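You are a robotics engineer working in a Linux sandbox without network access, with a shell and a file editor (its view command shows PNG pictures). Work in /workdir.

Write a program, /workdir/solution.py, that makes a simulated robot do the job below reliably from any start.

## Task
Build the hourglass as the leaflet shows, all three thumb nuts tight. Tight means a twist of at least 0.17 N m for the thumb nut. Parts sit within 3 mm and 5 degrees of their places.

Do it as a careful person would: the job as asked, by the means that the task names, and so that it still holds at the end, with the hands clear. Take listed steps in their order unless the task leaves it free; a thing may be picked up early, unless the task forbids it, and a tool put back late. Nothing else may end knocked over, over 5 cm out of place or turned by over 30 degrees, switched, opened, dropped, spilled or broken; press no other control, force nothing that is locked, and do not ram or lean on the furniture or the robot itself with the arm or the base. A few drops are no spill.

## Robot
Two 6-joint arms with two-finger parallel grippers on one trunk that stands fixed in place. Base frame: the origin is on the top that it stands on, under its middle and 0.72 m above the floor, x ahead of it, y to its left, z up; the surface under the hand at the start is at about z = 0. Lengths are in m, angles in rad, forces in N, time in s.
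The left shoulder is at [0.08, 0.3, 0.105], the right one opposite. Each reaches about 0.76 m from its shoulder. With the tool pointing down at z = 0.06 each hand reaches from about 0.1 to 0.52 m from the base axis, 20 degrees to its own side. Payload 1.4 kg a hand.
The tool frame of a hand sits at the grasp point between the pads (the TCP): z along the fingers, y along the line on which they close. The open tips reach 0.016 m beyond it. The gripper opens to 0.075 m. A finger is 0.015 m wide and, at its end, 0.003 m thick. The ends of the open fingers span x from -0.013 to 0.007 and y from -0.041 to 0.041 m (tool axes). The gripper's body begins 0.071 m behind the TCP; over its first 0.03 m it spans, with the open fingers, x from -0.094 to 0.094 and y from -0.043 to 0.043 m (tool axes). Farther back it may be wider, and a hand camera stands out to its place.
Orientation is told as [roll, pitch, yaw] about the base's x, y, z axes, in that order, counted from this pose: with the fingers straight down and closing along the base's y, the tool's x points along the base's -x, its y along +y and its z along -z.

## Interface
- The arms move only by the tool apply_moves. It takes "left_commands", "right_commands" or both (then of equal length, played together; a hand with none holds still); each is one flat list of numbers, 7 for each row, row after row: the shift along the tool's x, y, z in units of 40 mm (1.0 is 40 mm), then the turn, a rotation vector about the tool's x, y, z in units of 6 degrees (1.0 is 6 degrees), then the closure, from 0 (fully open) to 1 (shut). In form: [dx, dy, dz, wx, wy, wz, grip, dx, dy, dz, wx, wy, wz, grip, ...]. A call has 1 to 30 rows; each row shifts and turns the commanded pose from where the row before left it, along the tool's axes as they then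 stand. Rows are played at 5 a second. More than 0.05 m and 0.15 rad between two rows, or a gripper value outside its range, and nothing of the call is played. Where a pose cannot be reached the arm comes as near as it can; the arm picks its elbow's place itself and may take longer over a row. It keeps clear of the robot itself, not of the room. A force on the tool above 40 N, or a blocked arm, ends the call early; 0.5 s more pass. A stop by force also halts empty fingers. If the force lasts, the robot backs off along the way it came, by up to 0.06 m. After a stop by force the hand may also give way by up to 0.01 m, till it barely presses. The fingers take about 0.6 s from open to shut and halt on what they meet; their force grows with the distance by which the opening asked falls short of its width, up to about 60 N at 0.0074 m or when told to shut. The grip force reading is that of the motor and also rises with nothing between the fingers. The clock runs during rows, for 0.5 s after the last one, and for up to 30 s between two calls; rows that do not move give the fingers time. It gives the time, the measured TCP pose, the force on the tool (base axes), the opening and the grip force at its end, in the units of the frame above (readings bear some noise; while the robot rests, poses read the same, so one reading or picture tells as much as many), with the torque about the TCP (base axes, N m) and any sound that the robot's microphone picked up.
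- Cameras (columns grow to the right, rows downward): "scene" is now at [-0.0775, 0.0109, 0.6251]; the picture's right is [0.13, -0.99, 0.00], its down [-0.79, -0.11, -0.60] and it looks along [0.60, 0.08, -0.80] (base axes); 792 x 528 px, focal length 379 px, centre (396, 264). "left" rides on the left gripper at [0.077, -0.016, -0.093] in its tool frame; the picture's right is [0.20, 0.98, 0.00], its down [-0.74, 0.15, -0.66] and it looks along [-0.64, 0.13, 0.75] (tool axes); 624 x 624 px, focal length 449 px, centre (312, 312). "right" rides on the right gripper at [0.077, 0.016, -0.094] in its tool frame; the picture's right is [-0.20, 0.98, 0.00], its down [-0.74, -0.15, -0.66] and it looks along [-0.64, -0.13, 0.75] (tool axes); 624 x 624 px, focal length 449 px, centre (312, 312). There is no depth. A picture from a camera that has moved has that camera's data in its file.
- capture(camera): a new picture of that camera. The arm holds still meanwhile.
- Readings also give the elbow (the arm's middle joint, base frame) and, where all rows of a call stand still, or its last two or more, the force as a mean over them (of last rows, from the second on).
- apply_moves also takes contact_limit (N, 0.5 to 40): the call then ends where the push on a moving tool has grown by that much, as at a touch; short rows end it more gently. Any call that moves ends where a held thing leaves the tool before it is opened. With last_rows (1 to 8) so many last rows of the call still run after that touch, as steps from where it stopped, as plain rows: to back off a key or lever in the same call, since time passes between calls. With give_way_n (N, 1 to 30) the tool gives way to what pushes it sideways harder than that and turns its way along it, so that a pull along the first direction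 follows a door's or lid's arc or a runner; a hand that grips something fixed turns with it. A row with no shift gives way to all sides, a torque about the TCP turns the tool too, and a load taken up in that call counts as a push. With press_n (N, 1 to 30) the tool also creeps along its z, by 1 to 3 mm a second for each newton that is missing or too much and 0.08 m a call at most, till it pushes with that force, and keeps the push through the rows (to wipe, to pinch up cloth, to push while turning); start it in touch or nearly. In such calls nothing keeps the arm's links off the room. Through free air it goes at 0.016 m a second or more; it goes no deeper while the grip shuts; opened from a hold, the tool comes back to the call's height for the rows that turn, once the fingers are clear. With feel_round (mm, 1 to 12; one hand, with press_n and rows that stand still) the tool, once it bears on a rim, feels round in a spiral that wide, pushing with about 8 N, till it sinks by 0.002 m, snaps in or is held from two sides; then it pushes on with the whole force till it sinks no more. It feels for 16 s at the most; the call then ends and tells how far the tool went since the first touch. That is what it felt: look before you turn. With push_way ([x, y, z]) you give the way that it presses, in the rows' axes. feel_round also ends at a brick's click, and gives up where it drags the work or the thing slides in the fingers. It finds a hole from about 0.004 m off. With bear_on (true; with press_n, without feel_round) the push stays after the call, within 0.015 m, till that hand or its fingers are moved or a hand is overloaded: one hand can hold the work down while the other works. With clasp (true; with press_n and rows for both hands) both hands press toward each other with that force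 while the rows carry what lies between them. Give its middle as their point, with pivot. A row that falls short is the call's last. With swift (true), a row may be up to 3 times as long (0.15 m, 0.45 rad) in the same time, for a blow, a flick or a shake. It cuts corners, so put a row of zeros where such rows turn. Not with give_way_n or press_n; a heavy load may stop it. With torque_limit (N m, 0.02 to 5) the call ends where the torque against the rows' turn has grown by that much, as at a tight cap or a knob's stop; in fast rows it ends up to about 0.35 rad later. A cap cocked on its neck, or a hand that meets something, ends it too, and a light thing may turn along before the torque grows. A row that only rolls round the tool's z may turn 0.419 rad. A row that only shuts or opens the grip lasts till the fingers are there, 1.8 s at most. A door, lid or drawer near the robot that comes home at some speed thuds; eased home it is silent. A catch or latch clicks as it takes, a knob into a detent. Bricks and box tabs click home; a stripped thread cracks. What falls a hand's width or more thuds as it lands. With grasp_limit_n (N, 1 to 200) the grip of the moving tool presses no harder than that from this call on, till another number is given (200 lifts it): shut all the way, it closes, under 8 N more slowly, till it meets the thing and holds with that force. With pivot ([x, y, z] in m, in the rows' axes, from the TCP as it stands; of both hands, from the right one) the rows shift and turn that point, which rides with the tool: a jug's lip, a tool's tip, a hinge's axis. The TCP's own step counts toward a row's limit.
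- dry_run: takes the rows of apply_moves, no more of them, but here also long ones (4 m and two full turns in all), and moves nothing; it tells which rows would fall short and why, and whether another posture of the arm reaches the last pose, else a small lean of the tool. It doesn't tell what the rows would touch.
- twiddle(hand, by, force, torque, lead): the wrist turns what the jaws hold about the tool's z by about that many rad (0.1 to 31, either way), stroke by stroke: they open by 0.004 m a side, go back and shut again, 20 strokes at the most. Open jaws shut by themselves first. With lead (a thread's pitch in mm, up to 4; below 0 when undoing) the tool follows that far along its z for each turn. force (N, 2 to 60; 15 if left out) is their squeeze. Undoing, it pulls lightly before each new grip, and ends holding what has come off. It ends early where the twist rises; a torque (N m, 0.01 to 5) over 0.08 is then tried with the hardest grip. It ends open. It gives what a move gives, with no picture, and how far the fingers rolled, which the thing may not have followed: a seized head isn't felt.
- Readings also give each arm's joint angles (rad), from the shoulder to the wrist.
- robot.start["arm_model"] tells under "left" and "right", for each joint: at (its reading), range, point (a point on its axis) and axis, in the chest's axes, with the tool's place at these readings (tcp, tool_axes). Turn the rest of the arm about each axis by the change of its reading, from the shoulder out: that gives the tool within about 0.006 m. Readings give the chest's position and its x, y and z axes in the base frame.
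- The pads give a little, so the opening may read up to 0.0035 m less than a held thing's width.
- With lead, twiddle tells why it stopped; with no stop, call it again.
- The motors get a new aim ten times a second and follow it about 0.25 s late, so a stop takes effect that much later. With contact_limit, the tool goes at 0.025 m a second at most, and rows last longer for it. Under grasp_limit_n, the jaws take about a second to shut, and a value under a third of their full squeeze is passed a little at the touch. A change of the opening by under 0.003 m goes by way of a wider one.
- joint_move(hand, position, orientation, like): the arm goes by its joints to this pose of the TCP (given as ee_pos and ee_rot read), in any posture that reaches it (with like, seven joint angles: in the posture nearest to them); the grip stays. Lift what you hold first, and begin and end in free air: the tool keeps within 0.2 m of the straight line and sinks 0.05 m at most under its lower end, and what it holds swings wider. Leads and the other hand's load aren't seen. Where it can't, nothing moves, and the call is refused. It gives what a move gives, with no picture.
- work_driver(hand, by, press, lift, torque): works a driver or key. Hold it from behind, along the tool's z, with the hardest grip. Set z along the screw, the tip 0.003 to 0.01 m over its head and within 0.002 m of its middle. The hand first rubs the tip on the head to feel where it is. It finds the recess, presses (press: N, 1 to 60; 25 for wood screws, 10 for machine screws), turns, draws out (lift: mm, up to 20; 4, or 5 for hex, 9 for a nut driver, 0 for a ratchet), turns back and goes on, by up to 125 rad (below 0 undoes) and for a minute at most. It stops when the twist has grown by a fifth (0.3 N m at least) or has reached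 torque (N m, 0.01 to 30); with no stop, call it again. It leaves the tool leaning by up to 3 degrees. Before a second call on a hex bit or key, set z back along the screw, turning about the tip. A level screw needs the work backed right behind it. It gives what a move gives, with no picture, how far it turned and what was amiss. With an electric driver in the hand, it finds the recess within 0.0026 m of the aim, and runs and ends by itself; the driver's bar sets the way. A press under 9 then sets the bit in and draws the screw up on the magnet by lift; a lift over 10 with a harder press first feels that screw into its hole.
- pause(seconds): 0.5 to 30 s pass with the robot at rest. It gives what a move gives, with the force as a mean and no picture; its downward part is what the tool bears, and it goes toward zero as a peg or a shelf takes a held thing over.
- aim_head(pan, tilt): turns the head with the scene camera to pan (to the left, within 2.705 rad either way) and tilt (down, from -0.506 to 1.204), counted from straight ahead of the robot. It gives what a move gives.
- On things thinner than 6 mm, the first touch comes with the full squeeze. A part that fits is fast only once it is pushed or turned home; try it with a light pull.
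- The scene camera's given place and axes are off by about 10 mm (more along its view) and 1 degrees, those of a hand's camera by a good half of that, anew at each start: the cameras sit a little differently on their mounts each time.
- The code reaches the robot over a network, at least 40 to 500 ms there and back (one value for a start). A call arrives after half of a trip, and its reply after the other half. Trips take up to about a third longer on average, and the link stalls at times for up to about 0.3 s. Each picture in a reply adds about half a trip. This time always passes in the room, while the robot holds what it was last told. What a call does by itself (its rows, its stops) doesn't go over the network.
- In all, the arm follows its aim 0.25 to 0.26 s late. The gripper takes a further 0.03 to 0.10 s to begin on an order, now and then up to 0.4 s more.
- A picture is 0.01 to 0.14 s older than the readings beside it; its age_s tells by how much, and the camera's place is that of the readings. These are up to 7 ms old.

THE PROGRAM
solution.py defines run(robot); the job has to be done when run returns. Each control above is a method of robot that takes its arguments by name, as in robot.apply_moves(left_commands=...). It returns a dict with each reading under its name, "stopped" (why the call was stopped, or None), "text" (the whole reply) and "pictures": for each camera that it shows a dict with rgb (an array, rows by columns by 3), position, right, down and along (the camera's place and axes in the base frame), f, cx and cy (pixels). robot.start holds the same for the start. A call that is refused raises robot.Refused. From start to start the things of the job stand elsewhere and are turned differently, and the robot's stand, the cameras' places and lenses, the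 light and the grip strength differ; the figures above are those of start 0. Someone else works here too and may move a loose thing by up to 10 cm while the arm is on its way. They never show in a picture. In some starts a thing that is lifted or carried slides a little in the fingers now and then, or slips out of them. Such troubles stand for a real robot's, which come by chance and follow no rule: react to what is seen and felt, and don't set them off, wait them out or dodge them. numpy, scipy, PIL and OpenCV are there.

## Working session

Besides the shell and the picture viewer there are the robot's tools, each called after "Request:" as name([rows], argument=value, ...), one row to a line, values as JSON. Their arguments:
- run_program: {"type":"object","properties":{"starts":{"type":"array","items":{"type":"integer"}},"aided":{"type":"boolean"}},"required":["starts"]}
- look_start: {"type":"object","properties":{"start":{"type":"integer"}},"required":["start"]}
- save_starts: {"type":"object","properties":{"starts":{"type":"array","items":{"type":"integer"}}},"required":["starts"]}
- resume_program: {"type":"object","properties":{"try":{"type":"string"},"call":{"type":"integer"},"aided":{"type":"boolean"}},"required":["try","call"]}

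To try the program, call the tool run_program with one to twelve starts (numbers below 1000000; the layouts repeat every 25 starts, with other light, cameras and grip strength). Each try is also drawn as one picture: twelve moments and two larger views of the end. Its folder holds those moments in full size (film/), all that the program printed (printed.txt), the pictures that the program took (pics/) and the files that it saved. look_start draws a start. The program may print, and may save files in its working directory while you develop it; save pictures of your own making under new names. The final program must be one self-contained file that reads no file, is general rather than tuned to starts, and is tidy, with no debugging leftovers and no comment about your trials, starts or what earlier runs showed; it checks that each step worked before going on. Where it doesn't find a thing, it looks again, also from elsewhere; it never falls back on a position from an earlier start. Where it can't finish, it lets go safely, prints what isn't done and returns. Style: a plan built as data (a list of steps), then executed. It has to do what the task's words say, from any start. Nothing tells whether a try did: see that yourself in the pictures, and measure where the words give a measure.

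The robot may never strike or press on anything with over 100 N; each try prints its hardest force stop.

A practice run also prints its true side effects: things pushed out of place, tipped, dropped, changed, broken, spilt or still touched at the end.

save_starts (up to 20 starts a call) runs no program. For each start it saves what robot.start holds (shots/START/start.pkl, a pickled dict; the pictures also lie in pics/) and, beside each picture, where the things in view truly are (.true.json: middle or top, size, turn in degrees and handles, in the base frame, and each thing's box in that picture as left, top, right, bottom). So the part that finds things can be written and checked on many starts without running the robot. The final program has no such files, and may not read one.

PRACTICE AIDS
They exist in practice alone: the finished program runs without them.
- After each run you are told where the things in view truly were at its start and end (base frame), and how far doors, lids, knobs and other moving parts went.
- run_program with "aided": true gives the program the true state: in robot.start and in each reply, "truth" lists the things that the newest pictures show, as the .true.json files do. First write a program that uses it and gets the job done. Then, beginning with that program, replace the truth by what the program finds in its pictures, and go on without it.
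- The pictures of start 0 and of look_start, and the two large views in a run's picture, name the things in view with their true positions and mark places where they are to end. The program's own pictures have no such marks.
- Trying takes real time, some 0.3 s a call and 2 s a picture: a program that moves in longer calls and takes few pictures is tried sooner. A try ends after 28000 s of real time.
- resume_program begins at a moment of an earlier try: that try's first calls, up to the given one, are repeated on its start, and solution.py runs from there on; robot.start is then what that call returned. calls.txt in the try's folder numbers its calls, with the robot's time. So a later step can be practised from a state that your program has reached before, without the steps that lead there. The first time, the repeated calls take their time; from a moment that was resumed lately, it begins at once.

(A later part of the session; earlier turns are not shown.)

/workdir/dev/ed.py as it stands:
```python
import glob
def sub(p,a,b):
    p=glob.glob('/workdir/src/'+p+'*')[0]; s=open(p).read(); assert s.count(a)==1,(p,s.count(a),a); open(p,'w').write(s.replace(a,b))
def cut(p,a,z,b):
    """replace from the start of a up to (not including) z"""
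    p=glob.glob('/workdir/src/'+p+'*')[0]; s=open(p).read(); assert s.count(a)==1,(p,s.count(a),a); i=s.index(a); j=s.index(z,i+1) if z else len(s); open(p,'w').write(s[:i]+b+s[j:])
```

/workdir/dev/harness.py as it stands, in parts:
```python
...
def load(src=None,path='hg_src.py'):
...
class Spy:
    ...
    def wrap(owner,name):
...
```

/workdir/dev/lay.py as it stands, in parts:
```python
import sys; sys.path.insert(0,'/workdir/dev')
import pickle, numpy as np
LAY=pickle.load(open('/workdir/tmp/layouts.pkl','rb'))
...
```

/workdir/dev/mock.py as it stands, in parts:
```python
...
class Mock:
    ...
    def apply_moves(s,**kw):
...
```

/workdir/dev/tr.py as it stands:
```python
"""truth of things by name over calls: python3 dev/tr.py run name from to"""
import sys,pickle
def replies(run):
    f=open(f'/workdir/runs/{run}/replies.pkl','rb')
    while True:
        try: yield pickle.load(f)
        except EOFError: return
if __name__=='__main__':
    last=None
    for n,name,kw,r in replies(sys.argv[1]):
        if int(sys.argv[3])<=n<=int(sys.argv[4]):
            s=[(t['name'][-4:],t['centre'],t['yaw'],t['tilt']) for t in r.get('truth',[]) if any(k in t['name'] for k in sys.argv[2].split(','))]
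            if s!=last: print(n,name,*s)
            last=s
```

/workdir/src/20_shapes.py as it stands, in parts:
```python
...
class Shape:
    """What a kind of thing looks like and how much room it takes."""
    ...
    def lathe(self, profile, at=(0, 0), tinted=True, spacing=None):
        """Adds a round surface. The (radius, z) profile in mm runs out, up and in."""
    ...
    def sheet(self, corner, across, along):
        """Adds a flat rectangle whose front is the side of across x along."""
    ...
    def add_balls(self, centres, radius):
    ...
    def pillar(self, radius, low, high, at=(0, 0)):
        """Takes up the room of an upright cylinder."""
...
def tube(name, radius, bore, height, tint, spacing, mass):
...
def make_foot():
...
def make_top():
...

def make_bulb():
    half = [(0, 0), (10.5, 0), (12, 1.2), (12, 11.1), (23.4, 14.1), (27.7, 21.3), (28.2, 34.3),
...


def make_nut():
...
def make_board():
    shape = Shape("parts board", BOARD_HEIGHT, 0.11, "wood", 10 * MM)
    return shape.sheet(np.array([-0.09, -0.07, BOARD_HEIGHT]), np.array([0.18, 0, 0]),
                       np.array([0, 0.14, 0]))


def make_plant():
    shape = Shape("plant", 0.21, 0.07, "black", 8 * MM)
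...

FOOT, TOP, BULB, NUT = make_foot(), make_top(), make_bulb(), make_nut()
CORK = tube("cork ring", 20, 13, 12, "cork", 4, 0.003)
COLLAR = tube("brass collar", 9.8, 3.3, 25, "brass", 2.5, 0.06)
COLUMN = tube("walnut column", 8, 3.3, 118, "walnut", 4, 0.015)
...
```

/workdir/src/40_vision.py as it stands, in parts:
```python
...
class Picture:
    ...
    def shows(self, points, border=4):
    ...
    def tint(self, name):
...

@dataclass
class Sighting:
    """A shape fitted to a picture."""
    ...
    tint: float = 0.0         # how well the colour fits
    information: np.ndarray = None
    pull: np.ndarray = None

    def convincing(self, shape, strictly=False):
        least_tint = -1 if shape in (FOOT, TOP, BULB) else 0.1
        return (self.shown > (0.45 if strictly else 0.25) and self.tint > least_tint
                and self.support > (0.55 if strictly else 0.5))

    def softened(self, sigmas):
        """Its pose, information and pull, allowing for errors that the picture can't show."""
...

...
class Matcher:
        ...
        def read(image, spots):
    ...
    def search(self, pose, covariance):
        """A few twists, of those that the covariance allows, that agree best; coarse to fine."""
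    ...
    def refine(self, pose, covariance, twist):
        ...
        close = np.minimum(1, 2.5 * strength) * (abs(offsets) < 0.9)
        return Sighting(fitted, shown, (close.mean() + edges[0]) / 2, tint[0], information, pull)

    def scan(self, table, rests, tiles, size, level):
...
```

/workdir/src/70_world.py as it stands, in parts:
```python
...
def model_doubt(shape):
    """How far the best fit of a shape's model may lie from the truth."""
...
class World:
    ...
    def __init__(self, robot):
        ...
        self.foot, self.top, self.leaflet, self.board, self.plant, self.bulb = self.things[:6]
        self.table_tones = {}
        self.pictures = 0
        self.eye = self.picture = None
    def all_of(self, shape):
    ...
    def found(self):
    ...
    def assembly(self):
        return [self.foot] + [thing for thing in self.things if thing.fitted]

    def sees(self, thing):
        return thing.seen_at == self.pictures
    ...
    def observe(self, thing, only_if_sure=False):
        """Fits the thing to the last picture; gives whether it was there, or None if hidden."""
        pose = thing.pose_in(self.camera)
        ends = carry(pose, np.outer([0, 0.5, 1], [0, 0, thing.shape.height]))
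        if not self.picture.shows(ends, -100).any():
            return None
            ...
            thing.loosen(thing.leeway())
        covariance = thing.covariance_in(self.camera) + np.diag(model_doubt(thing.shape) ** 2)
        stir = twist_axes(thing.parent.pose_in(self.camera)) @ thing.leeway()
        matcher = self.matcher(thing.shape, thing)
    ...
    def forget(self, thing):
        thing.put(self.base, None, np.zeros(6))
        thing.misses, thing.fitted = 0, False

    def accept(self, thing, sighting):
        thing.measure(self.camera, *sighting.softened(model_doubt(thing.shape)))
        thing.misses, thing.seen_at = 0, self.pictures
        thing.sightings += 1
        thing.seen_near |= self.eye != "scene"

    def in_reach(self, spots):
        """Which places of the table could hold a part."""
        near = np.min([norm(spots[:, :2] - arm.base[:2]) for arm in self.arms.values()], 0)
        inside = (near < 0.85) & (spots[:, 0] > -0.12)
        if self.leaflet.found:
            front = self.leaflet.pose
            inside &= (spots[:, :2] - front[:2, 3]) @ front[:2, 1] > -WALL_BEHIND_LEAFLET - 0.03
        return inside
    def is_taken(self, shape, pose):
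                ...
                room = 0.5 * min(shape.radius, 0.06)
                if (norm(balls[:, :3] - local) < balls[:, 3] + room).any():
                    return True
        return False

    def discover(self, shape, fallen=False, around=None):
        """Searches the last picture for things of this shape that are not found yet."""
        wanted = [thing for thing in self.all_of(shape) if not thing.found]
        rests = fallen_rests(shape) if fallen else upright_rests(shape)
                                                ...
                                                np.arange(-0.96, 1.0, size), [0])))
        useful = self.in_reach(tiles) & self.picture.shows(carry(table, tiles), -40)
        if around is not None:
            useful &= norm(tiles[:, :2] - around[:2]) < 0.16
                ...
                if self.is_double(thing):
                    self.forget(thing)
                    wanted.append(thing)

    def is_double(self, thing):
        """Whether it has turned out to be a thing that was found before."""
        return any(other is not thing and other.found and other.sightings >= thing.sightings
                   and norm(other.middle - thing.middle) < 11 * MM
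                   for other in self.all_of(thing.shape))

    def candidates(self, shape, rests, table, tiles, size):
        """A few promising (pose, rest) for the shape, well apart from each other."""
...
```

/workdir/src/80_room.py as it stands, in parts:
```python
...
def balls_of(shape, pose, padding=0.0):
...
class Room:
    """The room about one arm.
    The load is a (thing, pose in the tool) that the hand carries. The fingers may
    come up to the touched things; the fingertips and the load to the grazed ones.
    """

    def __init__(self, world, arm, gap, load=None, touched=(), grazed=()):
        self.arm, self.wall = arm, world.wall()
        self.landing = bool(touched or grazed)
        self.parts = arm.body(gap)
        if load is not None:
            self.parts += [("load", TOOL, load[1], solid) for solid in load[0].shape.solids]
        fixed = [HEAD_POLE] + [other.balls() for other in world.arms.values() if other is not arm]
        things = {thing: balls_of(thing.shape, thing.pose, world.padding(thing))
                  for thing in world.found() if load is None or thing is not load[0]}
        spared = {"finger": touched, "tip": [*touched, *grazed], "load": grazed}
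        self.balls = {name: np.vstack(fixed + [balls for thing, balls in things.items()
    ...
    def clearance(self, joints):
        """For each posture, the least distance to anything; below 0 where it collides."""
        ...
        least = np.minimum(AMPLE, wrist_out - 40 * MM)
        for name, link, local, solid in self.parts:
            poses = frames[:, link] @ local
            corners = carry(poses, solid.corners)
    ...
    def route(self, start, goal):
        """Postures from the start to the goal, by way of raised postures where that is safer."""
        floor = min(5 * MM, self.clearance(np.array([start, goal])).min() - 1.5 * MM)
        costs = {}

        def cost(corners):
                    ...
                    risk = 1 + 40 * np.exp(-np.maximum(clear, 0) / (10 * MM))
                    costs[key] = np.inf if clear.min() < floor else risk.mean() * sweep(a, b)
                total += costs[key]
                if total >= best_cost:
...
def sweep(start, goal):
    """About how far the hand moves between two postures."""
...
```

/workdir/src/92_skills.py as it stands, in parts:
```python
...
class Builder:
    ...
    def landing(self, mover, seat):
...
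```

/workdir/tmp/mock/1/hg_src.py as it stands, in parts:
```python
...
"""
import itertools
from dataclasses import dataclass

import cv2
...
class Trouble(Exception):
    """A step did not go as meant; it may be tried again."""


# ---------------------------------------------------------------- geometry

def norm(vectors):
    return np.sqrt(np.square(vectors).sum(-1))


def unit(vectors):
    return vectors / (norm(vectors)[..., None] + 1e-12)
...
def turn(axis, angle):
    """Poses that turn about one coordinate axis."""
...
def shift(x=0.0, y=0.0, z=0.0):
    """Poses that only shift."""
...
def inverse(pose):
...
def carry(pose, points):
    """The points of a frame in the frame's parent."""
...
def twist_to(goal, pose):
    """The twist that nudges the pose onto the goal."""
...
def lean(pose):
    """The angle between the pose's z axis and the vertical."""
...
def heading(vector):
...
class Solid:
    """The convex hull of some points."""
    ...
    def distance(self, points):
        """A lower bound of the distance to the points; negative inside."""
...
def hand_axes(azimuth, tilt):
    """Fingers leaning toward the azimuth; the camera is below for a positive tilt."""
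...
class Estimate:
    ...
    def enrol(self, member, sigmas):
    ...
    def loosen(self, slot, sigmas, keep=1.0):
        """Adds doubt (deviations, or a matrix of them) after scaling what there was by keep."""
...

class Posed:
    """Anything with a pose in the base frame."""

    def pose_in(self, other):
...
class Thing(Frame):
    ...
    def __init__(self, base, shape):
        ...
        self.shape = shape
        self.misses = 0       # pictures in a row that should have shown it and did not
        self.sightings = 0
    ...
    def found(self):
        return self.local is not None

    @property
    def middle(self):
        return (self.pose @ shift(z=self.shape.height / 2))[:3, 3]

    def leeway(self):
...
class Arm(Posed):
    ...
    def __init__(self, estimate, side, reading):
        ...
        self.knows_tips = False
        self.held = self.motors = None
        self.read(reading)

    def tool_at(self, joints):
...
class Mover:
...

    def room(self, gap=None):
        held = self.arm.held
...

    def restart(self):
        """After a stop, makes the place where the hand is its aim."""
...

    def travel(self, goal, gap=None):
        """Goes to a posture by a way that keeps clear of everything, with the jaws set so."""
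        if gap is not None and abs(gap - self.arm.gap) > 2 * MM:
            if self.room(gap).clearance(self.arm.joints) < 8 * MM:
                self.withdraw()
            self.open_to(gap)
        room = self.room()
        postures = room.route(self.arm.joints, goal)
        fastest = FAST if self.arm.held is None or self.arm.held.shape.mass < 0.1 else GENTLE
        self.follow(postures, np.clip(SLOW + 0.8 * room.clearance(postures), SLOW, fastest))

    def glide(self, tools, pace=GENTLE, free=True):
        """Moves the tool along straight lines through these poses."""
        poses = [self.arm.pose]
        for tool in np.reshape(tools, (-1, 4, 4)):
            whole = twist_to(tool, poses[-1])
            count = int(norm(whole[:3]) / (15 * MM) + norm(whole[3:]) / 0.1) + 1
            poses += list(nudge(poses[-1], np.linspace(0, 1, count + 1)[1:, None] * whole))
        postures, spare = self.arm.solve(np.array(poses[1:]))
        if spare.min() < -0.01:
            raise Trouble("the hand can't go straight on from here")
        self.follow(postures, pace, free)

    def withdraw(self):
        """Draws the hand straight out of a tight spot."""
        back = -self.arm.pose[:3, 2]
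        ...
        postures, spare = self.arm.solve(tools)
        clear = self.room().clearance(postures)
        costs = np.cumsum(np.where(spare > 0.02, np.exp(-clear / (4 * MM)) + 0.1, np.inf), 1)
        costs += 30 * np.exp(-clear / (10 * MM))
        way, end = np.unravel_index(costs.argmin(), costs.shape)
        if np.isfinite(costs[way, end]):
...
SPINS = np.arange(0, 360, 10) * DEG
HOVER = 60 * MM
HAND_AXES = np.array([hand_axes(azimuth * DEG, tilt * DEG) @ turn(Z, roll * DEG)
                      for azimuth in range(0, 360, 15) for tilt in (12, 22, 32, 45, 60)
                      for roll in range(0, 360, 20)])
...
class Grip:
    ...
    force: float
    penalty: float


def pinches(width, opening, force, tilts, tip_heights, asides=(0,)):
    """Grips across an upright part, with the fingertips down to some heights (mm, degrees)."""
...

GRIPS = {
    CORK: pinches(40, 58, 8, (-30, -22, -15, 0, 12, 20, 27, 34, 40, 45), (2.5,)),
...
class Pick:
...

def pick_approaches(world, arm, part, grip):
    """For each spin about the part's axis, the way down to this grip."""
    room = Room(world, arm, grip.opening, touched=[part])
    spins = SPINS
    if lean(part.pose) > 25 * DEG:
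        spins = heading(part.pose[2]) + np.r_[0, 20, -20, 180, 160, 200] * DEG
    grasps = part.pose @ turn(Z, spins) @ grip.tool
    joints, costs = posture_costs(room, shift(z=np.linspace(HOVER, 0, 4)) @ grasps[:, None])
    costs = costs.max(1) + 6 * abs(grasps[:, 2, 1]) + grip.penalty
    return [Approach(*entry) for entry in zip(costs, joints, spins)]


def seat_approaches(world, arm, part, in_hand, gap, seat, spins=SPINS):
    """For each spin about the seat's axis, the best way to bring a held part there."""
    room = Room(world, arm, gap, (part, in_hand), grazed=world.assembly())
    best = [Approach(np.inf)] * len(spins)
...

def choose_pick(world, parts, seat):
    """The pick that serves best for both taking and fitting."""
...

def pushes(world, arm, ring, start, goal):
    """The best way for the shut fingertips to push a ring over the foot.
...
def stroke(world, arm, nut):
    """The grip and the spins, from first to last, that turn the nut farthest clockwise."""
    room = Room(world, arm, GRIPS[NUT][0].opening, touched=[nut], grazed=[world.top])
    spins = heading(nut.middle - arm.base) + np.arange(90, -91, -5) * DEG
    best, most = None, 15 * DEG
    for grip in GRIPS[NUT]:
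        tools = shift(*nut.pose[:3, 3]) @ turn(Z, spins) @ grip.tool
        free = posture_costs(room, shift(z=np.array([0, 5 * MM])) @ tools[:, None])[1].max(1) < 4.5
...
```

```bash
cd /workdir; grep -n -A12 "^dry" runs/003_start0/printed.txt | cut -c1-600 | head -30; python3 - <<'E'
import sys; sys.path.insert(0,'dev')
from tr import replies
import glob
seen=set()
for d in glob.glob('runs/01*'):
    for n,name,kw,r in replies(d[5:]):
        if r.get('stopped') or 'reach' in r.get('text',''):
            print(d,n,name,r.get('stopped'),[ (k,v) for k,v in r.items() if 'reach' in k or 'short' in k or 'sound' in k or 'heard' in k]); 
        seen|=set(r)
print(seen)
E
```

```text
35:dry 0.19 {'stopped': None, 'left hand would fall short': 'row 1, 2, 3 (row 1: joint 4 at its end (1 is at the shoulder); short by 0.019 m and 0.0 rad; no clear posture reaches the last pose from here; it does with the tool turned by [0.0, -0.524, 0.0] rad about the base axes)'} [] True
36-left hand would fall short: row 1, 2, 3 (row 1: joint 4 at its end (1 is at the shoulder); short by 0.019 m and 0.0 rad; no clear posture reaches the last pose from here; it does with the tool turned by [0.0, -0.524, 0.0] rad about the base axes)
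37-cap 0.85 {'stopped': None, 'taken': ''} ['left'] True
38-taken
39-cap 1.05 {'stopped': None, 'taken': ''} ['scene'] True
40-pause 13.52 {'stopped': None, 'time_s': 25.2, 'left_ee_pos': [0.3473, 0.2961, 0.1493], 'left_ee_rot': [-0.014, -0.033, 0.016], 'left_wrist_force': [4.8, 0.5, 1.5], 'left_mean force': [4.06, 0.5, 1.85], 'left_ft_torque': [-0.08, 0.1, 0.11], 'left_finger_gap': 0.075, 'left_gripper_force': 0.0, 'left_joint angles': [0.003, 0.199, 0.0, 1.503, 1.405, 1.559, 0.019], 'left_elbow': [0.1321, 0.3016, 0.3643], 'head pan, tilt': [0.133, 0.925]} [] True
41-aim 1.98 {'stopped': None, 'time_s': 26.5, 'left_ee_pos': [0.3472, 0.2961, 0.1493], 'left_ee_rot': [-0.014, -0.033, 0.016], 'left_wrist_force': [3.0, 0.5, 1.7], 'left_ft_torque': [-0.08, 0.06, 0.14], 'left_finger_gap': 0.075, 'left_gripper_force': 0.0, 'left_joint angles': [0.003, 0.199, 0.0, 1.503, 1.405, 1.559, 0.019], 'left_elbow': [0.1321, 0.3016, 0.3643], 'head pan, tilt': [0.3, 0.801]} [] True
42-[{'name': 'marble foot', 'centre': [0.351, 0.199, 0.093], 'size': [0.134, 0.134, 0.184], 'yaw': -106.0, 'tilt': 2, 'foot_top_z': [-0.002, 0.189]}, {'name': 'glass bulb', 'centre': [0.593, 0.213, 0.076], 'size': [0.057, 0.054, 0.152], 'yaw': 16.0, 'tilt': 0, 'foot_top_z': [0.0, 0.152]}, {'name': 'cork ring', 'centre': [0.158, 0.25, 0.006], 'size': [0.04, 0.04, 0.012], 'yaw': -25.0, 'tilt': 0, 'foot_top_z': [0.0, 0.012]}, {'name': 'cork ring', 'centre': [0.549, 0.163, 0.006], 'size': [0.04, 0.04, 0.012], 'yaw': -129.0, 'tilt': 0, 'foot_top_z': [0.0, 0.012]}, {'name': 'marble top', 'centre': [
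runs/011_start1 367 apply_moves stopped in row 9 (left hand): the held thing left the tool; the commanded pose is now the measured one []
runs/011_start0 24 apply_moves None [('left hand out of reach, approached as far as the arm can', "row 7 (row 7: the arm would meet the robot's body; short by 0.009 m and 0.122 rad)")]
runs/011_start0 29 apply_moves stopped in row 15 (left hand): the force on the tool passed its limit at 43 N (the readings are from after the stop); the commanded pose is now the measured one []
runs/011_start9 51 apply_moves stopped in row 13 (left hand): the held thing left the tool; the commanded pose is now the measured one []
runs/011_start9 55 apply_moves stopped in row 5 (left hand): the held thing left the tool; the commanded pose is now the measured one []
{'left_finger_gap', 'text', 'left_wrist_force', 'right_finger_gap', 'left hand out of reach, approached as far as the arm can', 'truth', 'right_gripper_force', 'head pan, tilt', 'left_ee_pos', 'right_elbow', 'stopped in row 5 (left hand)', 'time_s', 'stopped in row 13 (left hand)', 'stopped in row 9 (left hand)', 'left_ee_rot', "left joints allow a turn about the tool's z of", 'left_ft_torque', 'right_ft_torque', 'left_gripper_force', 'stopped', 'right_ee_pos', 'left_elbow', 'right_wrist_force', 'chest position', 'right_mean force', 'right_joint angles', 'taken', "right joints allow a turn about the tool's z of", 'chest axes', 'left_joint angles', 'left_mean force', 'right_ee_rot', 'stops so far', 'stopped in row 15 (left hand)'}
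```

```bash
cd /workdir; cat > tmp/e1.py <<'E'
import sys; sys.path.insert(0,'/workdir/dev')
from ed import *
# shapes
sub('20',"def make_bulb():",'''def make_cork():
    shape = Shape("cork ring", 12 * MM, 20 * MM, "cork", 4 * MM, 0.003)
    shape.lathe([(13, 0), (19.1, 0), (20.1, 1), (20.1, 11), (19.1, 12), (13, 12)])
    shape.crisp |= abs(shape.edges[:, 0, 2] - 6 * MM) > 5.5 * MM
    for z, up in ((1, -1), (11, 1)):
        shape.rim(13 * MM, z * MM, (0, up), (0, up), (0, 0), shape.spacing)
    return shape.pillar(20 * MM, 0, 12 * MM)


def make_bulb():''')
sub('20','''FOOT, TOP, BULB, NUT = make_foot(), make_top(), make_bulb(), make_nut()
CORK = tube("cork ring", 20, 13, 12, "cork", 4, 0.003)
''','''FOOT, TOP, CORK, BULB, NUT = make_foot(), make_top(), make_cork(), make_bulb(), make_nut()
''')
sub('20','''    return shape.sheet(np.array([-0.09, -0.07, BOARD_HEIGHT]), np.array([0.18, 0, 0]),
                       np.array([0, 0.14, 0]))
''','''    shape.sheet(np.array([-0.09, -0.07, BOARD_HEIGHT]), np.array([0.18, 0, 0]),
                np.array([0, 0.14, 0]))
    spots = itertools.product(np.linspace(-0.085, 0.085, 13), np.linspace(-0.065, 0.065, 10), [0])
    return shape.add_balls(list(spots), 2 * MM)
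''')
# vision
sub('40','''    information: np.ndarray = None
    pull: np.ndarray = None
''','''    points: int = 0           # how many points of the outline were fitted
    information: np.ndarray = None
    pull: np.ndarray = None
''')
sub('40','''        return (self.shown > (0.45 if strictly else 0.25) and self.tint > least_tint
                and self.support > (0.55 if strictly else 0.5))
''','''        if strictly:
            return self.shown > 0.45 and self.tint > least_tint and self.support > 0.55
        enough = self.shown > 0.25 or self.points >= 14 and self.support > SURE
        return enough and self.tint > least_tint and self.support > 0.5
''')
sub('40','''        return Sighting(fitted, shown, (close.mean() + edges[0]) / 2, tint[0], information, pull)
''','''        return Sighting(fitted, shown, (close.mean() + edges[0]) / 2, tint[0], len(points),
                        information, pull)
''')
# estimate
sub('50','''class Posed:
''','''class Scalar:
    """One uncertain number."""

    def __init__(self, estimate, sigma):
        self.value, self.sigma = 0.0, sigma
        self.estimate, self.slot = estimate, estimate.enrol(self, [sigma])

    def correct(self, step):
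        self.value += step[0]

    def drift(self, keep):
        self.value *= keep
        self.estimate.loosen(self.slot, [self.sigma * np.sqrt(1 - keep ** 2)], keep)


class Posed:
''')
sub('50','''        self.misses = 0       # pictures''','''        # How much larger than its model it looks, as a share.
        self.oversize = Scalar(self.estimate, 0.12 * MM / max(shape.radius, shape.height / 4))
        self.misses = 0       # pictures''')
sub('50','''        return self.local is not None

    @property
    def middle(self):
        return (self.pose @ shift(z=self.shape.height / 2))[:3, 3]
''','''        return self.local is not None and (not isinstance(self.parent, Thing) or self.parent.found)

    @property
    def middle(self):
        return (self.pose @ shift(z=self.shape.height / 2))[:3, 3]

    def looks(self, camera):
        """The pose at which its model would look like it, and that pose's Jacobian."""
        pose, rows = self.pose_in(camera), self.jacobian_in(camera)
        ray = (pose @ shift(z=self.shape.height / 2))[:3, 3]
        pose[:3, 3] -= self.oversize.value * ray
        rows[:3, self.oversize.slot] -= ray[:, None]
        return pose, rows

    def measure_looks(self, camera, seen, information, pull):
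        def misfit():
            pose, rows = self.looks(camera)
            return rows, twist_to(seen, pose)

        self.oversize.drift(0.98)
        self.estimate.fuse(misfit, information, pull)

    def turn_over(self):
        """Calls the other end of a symmetrical part its underside."""
        self.local = self.local @ shift(z=self.shape.height) @ POINT_DOWN
        self.loosen(doubt(2, 1, 1))
''')
# world
sub('70','''        pose = thing.pose_in(self.camera)
        ends = carry(pose, np.outer([0, 0.5, 1], [0, 0, thing.shape.height]))
''','''        ends = carry(thing.pose_in(self.camera), np.outer([0, 0.5, 1], [0, 0, thing.shape.height]))
''')
sub('70','''        covariance = thing.covariance_in(self.camera) + np.diag(model_doubt(thing.shape) ** 2)
''','''        pose, rows = thing.looks(self.camera)
        covariance = (rows @ self.estimate.covariance @ rows.T
                      + np.diag(model_doubt(thing.shape) ** 2))
''')
sub('70',"thing.measure(self.camera, *sighting.softened(model_doubt(thing.shape)))","thing.measure_looks(self.camera, *sighting.softened(model_doubt(thing.shape)))")
sub('70','''        inside = (near < 0.85) & (spots[:, 0] > -0.12)
''','''        inside = (near < 0.85) & (spots[:, 0] > -0.12)
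        if self.foot.found:
            inside &= norm(spots[:, :2] - self.foot.middle[:2]) < spread
''')
sub('70','''    def in_reach(self, spots):
        """Which places of the table could hold a part."""''','''    def in_reach(self, spots, spread=0.6):
        """Which places of the table, within the spread of the foot, could hold a part."""''')
sub('70',"        useful = self.in_reach(tiles) & self.picture.shows(carry(table, tiles), -40)\n",
'''        useful = (self.in_reach(tiles, 0.6 if shape.radius < 0.05 else 0.9)
                  & self.picture.shows(carry(table, tiles), -40))
''')
sub('70','''                if (norm(balls[:, :3] - local) < balls[:, 3] + room).any():
                    return True
''','''                if ((norm(balls[:, :3] - local) < balls[:, 3] + room).any()
                        or thing.shape is TOP and norm(local[:2]) < TOP.radius):
                    return True
''')
E
python3 tmp/e1.py; python3 - <<'E'
import sys; sys.path.insert(0,'/workdir/dev')
from lay import LAY
import numpy as np
for k in range(25):
    L=LAY[k]; f=np.array([x['centre'] for x in L if x['name']=='marble foot'][0])
    b=[x for x in L if x['name']=='glass bulb']; t=[x for x in L if x['name']=='marble top'][0]
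    others=sorted({x['name'] for x in L}-{'marble foot','glass bulb','marble top','cork ring','brass collar','walnut column','thumb nut','leaflet','parts board'})
    base=np.array([.06,.3,0]); r=lambda c:np.hypot(c[0]-.06,abs(c[1])-.3)
    print(k,'foot',f[:2],'%.2f'%r(f),'top %.2f'%r(t['centre']),'bulb',[(x['centre'][:2],x['yaw'],x['tilt'],'%.2f'%r(x['centre'])) for x in b],'small r %.2f-%.2f'%(min(r(x['centre']) for x in L if x['name'] in('cork ring','brass collar','thumb nut')),max(r(x['centre']) for x in L if x['name'] in('cork ring','brass collar','thumb nut'))),others)
E
```

```text
0 foot [0.357 0.193] 0.32 top 0.35 bulb [([0.593, 0.213], 16.0, 0, '0.54')] small r 0.11-0.51 ['faux plant']
1 foot [0.412 0.139] 0.39 top 0.25 bulb [([0.538, 0.43], 76.0, 0, '0.50')] small r 0.15-0.40 []
2 foot [0.47 0.15] 0.44 top 0.20 bulb [([0.745, 0.26], -124.0, 0, '0.69')] small r 0.23-0.43 []
3 foot [0.396 0.142] 0.37 top 0.27 bulb [([0.475, 0.387], 29.0, 0, '0.42')] small r 0.22-0.40 ['faux plant']
4 foot [0.375 0.424] 0.34 top 0.15 bulb [([0.511, 0.091], 20.0, 54, '0.50')] small r 0.17-0.39 []
5 foot [0.421 0.176] 0.38 top 0.36 bulb [([0.568, 0.122], -41.0, 0, '0.54')] small r 0.14-0.33 []
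6 foot [0.351 0.192] 0.31 top 0.23 bulb [([0.602, 0.408], -60.0, 0, '0.55')] small r 0.09-0.44 ['faux plant']
7 foot [ 0.299 -0.064] 0.34 top 0.30 bulb [([0.381, 0.39], 155.0, 90, '0.33')] small r 0.12-0.41 ['faux plant']
8 foot [0.455 0.172] 0.42 top 0.35 bulb [([0.816, 0.199], 31.0, 90, '0.76')] small r 0.17-0.57 ['faux plant']
9 foot [0.422 0.226] 0.37 top 0.41 bulb [([0.634, 0.259], 55.0, 0, '0.58')] small r 0.15-0.50 []
10 foot [0.386 0.1  ] 0.38 top 0.27 bulb [([0.61, 0.173], -81.0, 0, '0.56')] small r 0.16-0.44 []
11 foot [0.449 0.129] 0.42 top 0.41 bulb [([0.554, 0.388], -69.0, 90, '0.50')] small r 0.19-0.52 []
12 foot [0.503 0.159] 0.46 top 0.36 bulb [([0.63, 0.162], 137.0, 90, '0.59')] small r 0.16-0.42 []
13 foot [0.348 0.149] 0.33 top 0.31 bulb [([0.617, 0.271], 143.0, 0, '0.56')] small r 0.12-0.48 []
14 foot [0.308 0.306] 0.25 top 0.40 bulb [([0.477, 0.511], 115.0, 0, '0.47')] small r 0.28-0.55 []
15 foot [0.466 0.151] 0.43 top 0.41 bulb [([0.567, 0.348], -31.0, 0, '0.51')] small r 0.20-0.33 []
16 foot [0.407 0.127] 0.39 top 0.28 bulb [([0.594, 0.41], -29.0, 0, '0.55')] small r 0.19-0.40 []
17 foot [0.392 0.218] 0.34 top 0.43 bulb [([0.695, 0.166], -119.0, 90, '0.65')] small r 0.21-0.51 []
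18 foot [0.443 0.118] 0.42 top 0.41 bulb [([0.409, 0.268], -153.0, 0, '0.35')] small r 0.30-0.52 []
19 foot [0.414 0.147] 0.39 top 0.25 bulb [([0.507, 0.471], 125.0, 0, '0.48')] small r 0.18-0.31 []
20 foot [0.356 0.209] 0.31 top 0.35 bulb [([0.696, 0.285], -144.0, 0, '0.64')] small r 0.15-0.49 []
21 foot [0.415 0.225] 0.36 top 0.37 bulb [([0.594, 0.212], 46.0, 0, '0.54')] small r 0.12-0.42 []
22 foot [ 0.172 -0.48 ] 0.21 top 0.43 bulb [([0.35, -0.199], -17.0, 0, '0.31')] small r 0.19-0.50 ['faux plant']
23 foot [0.466 0.167] 0.43 top 0.40 bulb [([0.626, 0.161], -39.0, 90, '0.58')] small r 0.22-0.54 []
24 foot [0.371 0.014] 0.42 top 0.17 bulb [([0.384, 0.296], 108.0, 0, '0.32')] small r 0.21-0.46 []
```

```bash
cd /workdir; cat > tmp/e2.py <<'E'
import sys; sys.path.insert(0,'/workdir/dev')
from ed import *
sub('00',"import itertools\n","import itertools\nimport re\n")
sub('00','''may be tried again."""
''','''may be tried again."""


class Stopped(Trouble):
    """The robot ended a move early."""


class Barred(Trouble):
    """The robot can't take a posture that was planned."""
''')
sub('50',"0.12 * MM / max(","0.16 * MM / max(")
sub('60','''        self.held = self.motors = None
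''','''        self.held = self.motors = None
        self.barred = []    # postures that the robot has declined
''')
# world
sub('70','''        self.table_tones = {}
''','''        self.bench = []     # where parts were found
        self.table_tones = {}
''')
sub('70',"if thing.fitted]\n\n    def sees","if thing.fitted and thing.found]\n\n    def sees")
sub('70','''        thing.put(self.base, None, np.zeros(6))
        thing.misses, thing.fitted = 0, False
''','''        thing.put(self.base, None, np.zeros(6))
        thing.misses, thing.fitted = 0, False
        for other in self.things:
            if other.parent is thing and not other.fitted:
                self.forget(other)
''')
sub('70',"wanted = [thing for thing in self.all_of(shape) if not thing.found]","wanted = [thing for thing in self.all_of(shape) if thing.local is None]")
sub('70','''                    self.forget(thing)
                    wanted.append(thing)
''','''                    self.forget(thing)
                    wanted.append(thing)
                elif shape in (COLLAR, COLUMN) and fallen and self.points_inward(thing):
                    thing.turn_over()

    def points_inward(self, thing):
        """Whether its upper end lies toward the nearer arm."""
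        ways = [thing.middle - arm.base for arm in self.arms.values()]
        return min(ways, key=norm) @ thing.pose[:3, 2] < 0
''')
sub('70','''        thing.seen_near |= self.eye != "scene"
''','''        if self.eye != "scene" and not thing.seen_near and thing.shape not in SCENERY:
            self.bench.append(thing.middle)
        thing.seen_near |= self.eye != "scene"
''')
# room
sub('80','''    come up to the touched things; the fingertips and the load to the grazed ones.
    """

    def __init__(self, world, arm, gap, load=None, touched=(), grazed=()):
''','''    come up to the touched things; the fingertips and the load to the grazed ones.
    Only a straddling hand may have things between its open fingers.
    """

    def __init__(self, world, arm, gap, load=None, touched=(), grazed=(), straddling=False):
''')
sub('80','''for solid in load[0].shape.solids]
''','''for solid in load[0].shape.solids]
        elif not straddling and gap > MM:
            between_fingers = Solid.box((-0.02, 0.007), (-gap / 2, gap / 2), (-0.07, 0.012))
            self.parts.append(("tip", TOOL, np.eye(4), between_fingers))
''')
sub('80','''        for name, link, local, solid in self.parts:
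            poses = frames''','''        for posture in self.arm.barred:
            least = np.minimum(least, sweep(posture, joints.reshape(-1, 6)) - 25 * MM)
        for name, link, local, solid in self.parts:
            poses = frames''')
sub('80','''        floor = min(5 * MM, self.clearance(np.array([start, goal])).min() - 1.5 * MM)
''','''        ends = np.array([start, goal])
        floors = self.clearance(ends) - 1.5 * MM
''')
sub('80','''                    costs[key] = np.inf if clear.min() < floor else risk.mean() * sweep(a, b)
''','''                    floor = (floors + 0.07 * sweep(ends, postures[:, None])).min(1)
                    passable = (clear > np.minimum(floor, 5 * MM)).all()
                    costs[key] = risk.mean() * sweep(a, b) if passable else np.inf
''')
# motion
cut('82',"    def room(self, gap=None):","    def restart",'''    def room(self, gap=None, straddling=False):
        held = self.arm.held
        return Room(self.world, self.arm, gap or self.arm.gap, held and (held, held.local),
                    straddling=straddling)

    def play(self, aims, **options):
        """Sends the motors' aims, one for each row."""
        arm, steps = self.arm, [self.aims]
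        for aim in aims:
            whole = twist_to(arm.tool_at(aim), arm.tool_at(steps[-1]))
            count = int(max(norm(whole[:3]) / 0.045, norm(whole[3:]) / 0.135)) + 1
            steps += list(np.linspace(steps[-1], aim, count + 1)[1:])
        for chunk in np.array_split(steps[1:], (len(steps) + 28) // 30):
            tools = arm.tool_at(np.vstack([self.aims, chunk]))
            rows = [[*twist_to(step, np.eye(4)) / ROW_UNITS, self.closure]
                    for step in inverse(tools[:-1]) @ tools[1:]]
            commands = {arm.side + "_commands": np.ravel(rows).tolist()}
            if sweep(self.aims, chunk).max() > 30 * MM:
                self.rehearse(commands, chunk)
            self.reading, self.aims = self.robot.apply_moves(**commands, **options), chunk[-1]
            arm.read(self.reading)
            if self.reading["stopped"] or "out of reach" in self.reading["text"]:
                why = self.reading["stopped"] or "out of reach"
                self.restart()
                raise Stopped(f"the {arm.side} arm was stopped: {why}")

    def rehearse(self, commands, aims):
        """Asks the robot whether it can play these rows."""
        answer = self.robot.dry_run(**commands).get(self.arm.side + " hand would fall short")
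        first = re.search(r"row (\\d+)", str(answer))
        if first:
            arm = self.arm
            arm.barred.append(aims[int(first[1]) - 1] + arm.joints - arm.motors)
            raise Barred(f"the {arm.side} arm can't go the way that was planned")

''')
cut('82',"    def travel(self","    def glide",'''    def travel(self, goal, gap=None):
        """Goes to a posture by a way that keeps clear of everything, with the jaws set so."""
        arm = self.arm
        gap = arm.gap if gap is None else gap
        widest = max(gap, arm.gap)
        if not arm.held and self.room(widest).clearance(arm.joints) < 6 * MM:
            self.withdraw(widest)
        if abs(gap - arm.gap) > 2 * MM:
            if self.room(widest).clearance(arm.joints) < 0:
                raise Trouble("there is no room to move the fingers")
            self.open_to(gap)
        fastest = FAST if arm.held is None or arm.held.shape.mass < 0.1 else GENTLE
        for last in (False, False, False, True):
            room = self.room()
            postures = room.route(arm.joints, goal)
            paces = np.clip(SLOW + 0.8 * room.clearance(postures), SLOW, fastest)
            try:
                return self.follow(postures, paces)
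            except Barred:
                if last or self.room().clearance(goal) < 0:
                    raise

''')
sub('82','''    def withdraw(self):
        """Draws the hand straight out of a tight spot."""''','''    def withdraw(self, gap=None):
        """Draws the hand straight out of a tight spot, to where it has room for this gap."""''')
sub('82','''        clear = self.room().clearance(postures)
        costs = np.cumsum(np.where(spare > 0.02, np.exp(-clear / (4 * MM)) + 0.1, np.inf), 1)
        costs += 30 * np.exp(-clear / (10 * MM))
''','''        clear = self.room(straddling=True).clearance(postures)
        costs = np.cumsum(np.where(spare > 0.02, np.exp(-clear / (4 * MM)) + 0.1, np.inf), 1)
        costs += 30 * np.exp(-self.room(gap).clearance(postures) / (10 * MM))
''')
# grasps
sub('85','''    penalty: float

''','''    penalty: float
    fits: bool = True   # whether it may serve to fit the part, not just to move it about

''')
cut('85',"GRIPS = {","@dataclass\nclass Seat",'''def clasps(width, opening, force, tilts, height, short, fits=True):
    """Grips for a lying part, at a height on its axis, with the pads so far short of the axis."""
    return [Grip(shift(z=height * MM) @ hand_axes(0, tilt * DEG) @ shift(*-PAD - short * MM * UP),
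                 width * MM, opening * MM, force, 1.5, fits) for tilt in tilts]


GRIPS = {
    CORK: pinches(40, 58, 10, (-30, -22, -15, 0, 12, 20, 27, 34, 40, 45), (2.5,)),
    BULB: (pinches(24, 46, 18, (20, 27, 35, 45, 60, 75), (142,))
           + clasps(56, 75, 25, (30, 45, 60, 75, 90, 105, 120, -45, -60, -75, -90), 123, -3, False)
           + clasps(56, 75, 25, (75, 90, 105, 120, 135, -60, -75, -90), 29, -3, False)),
    COLLAR: (pinches(19.6, 40, 20, (-15, 0, 12, 20, 27, 34, 42, 55, 65), (13,))
             + clasps(19.6, 40, 20, (40, 60, 75, 90, 105, 125), 15, 3)),
    COLUMN: (pinches(16, 38, 15, (20, 27, 35, 45, 60, 75), (55, 75, 95))
             + clasps(16, 38, 15, (45, 60, 75, 90, 105, 125), 70, 4)),
    TOP: pinches(53, 72, 45, (12, 17, 22, 27, 33), (3,), (41.5, -41.5)),
    NUT: (pinches(24, 44, 15, (-15, 0, 12, 17, 22, 27, 33, 45, 55), (2,))
          + clasps(24, 44, 15, (40, 60, 75, 90, 110, -135), 9, 1)),
}
STROKE_GRIPS = pinches(24, 40, 20, (12, 17, 22, 27, 33, 45), (3,))


''')
cut('85',"def pick_approaches(","def seat_approaches",'''def pick_approaches(world, arm, part, grip):
    """For each spin about the part's axis, the way down to this grip."""
    spins = SPINS
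    if abs(part.pose[2, 2]) < 0.9:
        spins = heading(part.pose[2]) + np.r_[0, 20, -20, 180, 160, 200] * DEG
    grasps = part.pose @ turn(Z, spins) @ grip.tool
    summit = max(carry(part.pose, solid.corners)[:, 2].max() for solid in part.shape.solids)
    hover = max(HOVER, summit - grasps[0, 2, 3] + 35 * MM)
    room = Room(world, arm, grip.opening, touched=[part])
    joints, costs = posture_costs(room, shift(z=np.linspace(hover, 0, 5)) @ grasps[:, None])
    costs = costs.max(1) + 6 * abs(grasps[:, 2, 1]) + grip.penalty
    return [Approach(*entry) for entry in zip(costs, joints, spins)]


''')
cut('85',"def choose_pick(","def pushes(",'''def fitting_costs(world, arm, part, grip, seat):
    """For each spin about the seat's axis, how hard it is to fit a part held by this grip."""
    if not grip.fits:
        return np.full(len(SPINS), np.inf)
    landings = seat_approaches(world, arm, part, inverse(grip.tool), grip.width + 8 * MM, seat)
    return np.array([landing.cost for landing in landings])


class Places:
    """Free places on the table, where a part can be set down to be taken in another way."""

    def __init__(self, world, part):
        self.world, self.part, shape = world, part, part.shape
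        bench = Solid([[x + aside, y - aside, z] for x, y, _ in world.bench + [world.foot.middle]
                       for z in (-1, 1) for aside in (-0.02, 0.02)])
        spots = np.array(list(itertools.product(np.arange(0, 0.6, 0.02),
                                                np.arange(-0.7, 0.7, 0.02), [0])))
        reach = np.min([norm(spots - arm.base) for arm in world.arms.values()], 0)
        spots = spots[(bench.distance(spots) < 0.02) & (reach > 0.2) & (reach < 0.5)]
        balls = np.vstack([HEAD_POLE] + [balls_of(thing.shape, thing.pose)
                                         for thing in world.found() if thing is not part])
        room = (norm(spots[:, None, :2] - balls[:, :2]) - balls[:, 3]).min(1) - shape.radius
        chosen = []
        for i in np.argsort(-room):
            if room[i] > 25 * MM and (norm(spots[chosen] - spots[i]) > 0.07).all():
                chosen.append(i)
        rests = [np.eye(4)]
        if shape not in (CORK, TOP):
            rests += [shift(z=shape.radius) @ turn(Z, yaw) @ turn(Y, np.pi / 2)
                      @ shift(z=-shape.height / 2) for yaw in np.arange(0, 360, 30) * DEG]
        places = list(itertools.product(chosen[:16], rests))
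        self.poses = np.reshape([shift(*spots[i]) @ rest @ turn(Z, SPINS[::2])
                                 for i, rest in places], (-1, len(SPINS) // 2, 4, 4))
        self.penalties = np.array([3 * np.exp(-room[i] / 0.05) + lean(rest) for i, rest in places])

    def reaching(self, arm, in_hand, gap):
        """For each place and spin, the cost of holding the part there."""
        room = Room(self.world, arm, gap, (self.part, in_hand), touched=[self.part])
        tools = self.poses @ inverse(in_hand)
        level = abs(tools[..., 2, 1]) < 0.25
        costs = np.full(level.shape, np.inf)
        costs[level] = posture_costs(room, shift(z=[0, HOVER]) @ tools[level][:, None])[1].max(1)
        return costs + self.penalties[:, None]

    def onward(self, seat):
        """What it costs to get the part to the seat from each (arm, grip), and from each place."""
        holds = list(itertools.product(self.world.arms.values(), GRIPS[seat.shape]))
        table = np.array([self.reaching(arm, inverse(grip.tool), grip.opening).min(1) + grip.penalty
                          for arm, grip in holds])
        from_holds = direct = np.array([fitting_costs(self.world, arm, self.part, grip, seat).min()
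                                        for arm, grip in holds])
        for _ in range(3):
            from_places = (table + from_holds[:, None]).min(0) + REGRASP
            from_holds = np.minimum(direct, (table + from_places).min(1, initial=np.inf))
        return from_holds, from_places


def choose_pick(world, parts, seat, by_table=False):
    """The pick that serves best for both taking and fitting, maybe by way of the table."""
    best = Pick(np.inf)
    onward = Places(world, parts[0]).onward(seat)[0] if by_table else None
    for i, (arm, grip) in enumerate(itertools.product(world.arms.values(), GRIPS[seat.shape])):
        picks = [(part, pick) for part in parts if norm(part.middle - arm.base) < 0.8
                 and (grip.fits or by_table)
                 for pick in pick_approaches(world, arm, part, grip) if pick.cost < best.cost]
        if not picks:
            continue
        costs = onward[[i]] if by_table else fitting_costs(world, arm, picks[0][0], grip, seat)
        for part, pick in picks:
            fitting = costs
            if seat.shape is TOP and not by_table:
                fitting = costs[abs(wrap(SPINS - pick.spin, 120 * DEG)) < 5 * DEG]
            best = cheapest([best, Pick(pick.cost + fitting.min(), arm, part, grip, pick)])
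    return best


''')
sub('85',"HOVER = 60 * MM\n","HOVER = 60 * MM\nREGRASP = 6.0   # the cost of setting a part down and taking it again\n")
sub('85','''    room = Room(world, arm, GRIPS[NUT][0].opening, touched=[nut], grazed=[world.top])''','''    room = Room(world, arm, STROKE_GRIPS[0].opening, touched=[nut], grazed=[world.top])''')
sub('85',"    for grip in GRIPS[NUT]:\n","    for grip in STROKE_GRIPS:\n")
E
python3 tmp/e2.py
```

```text
(no output)
```

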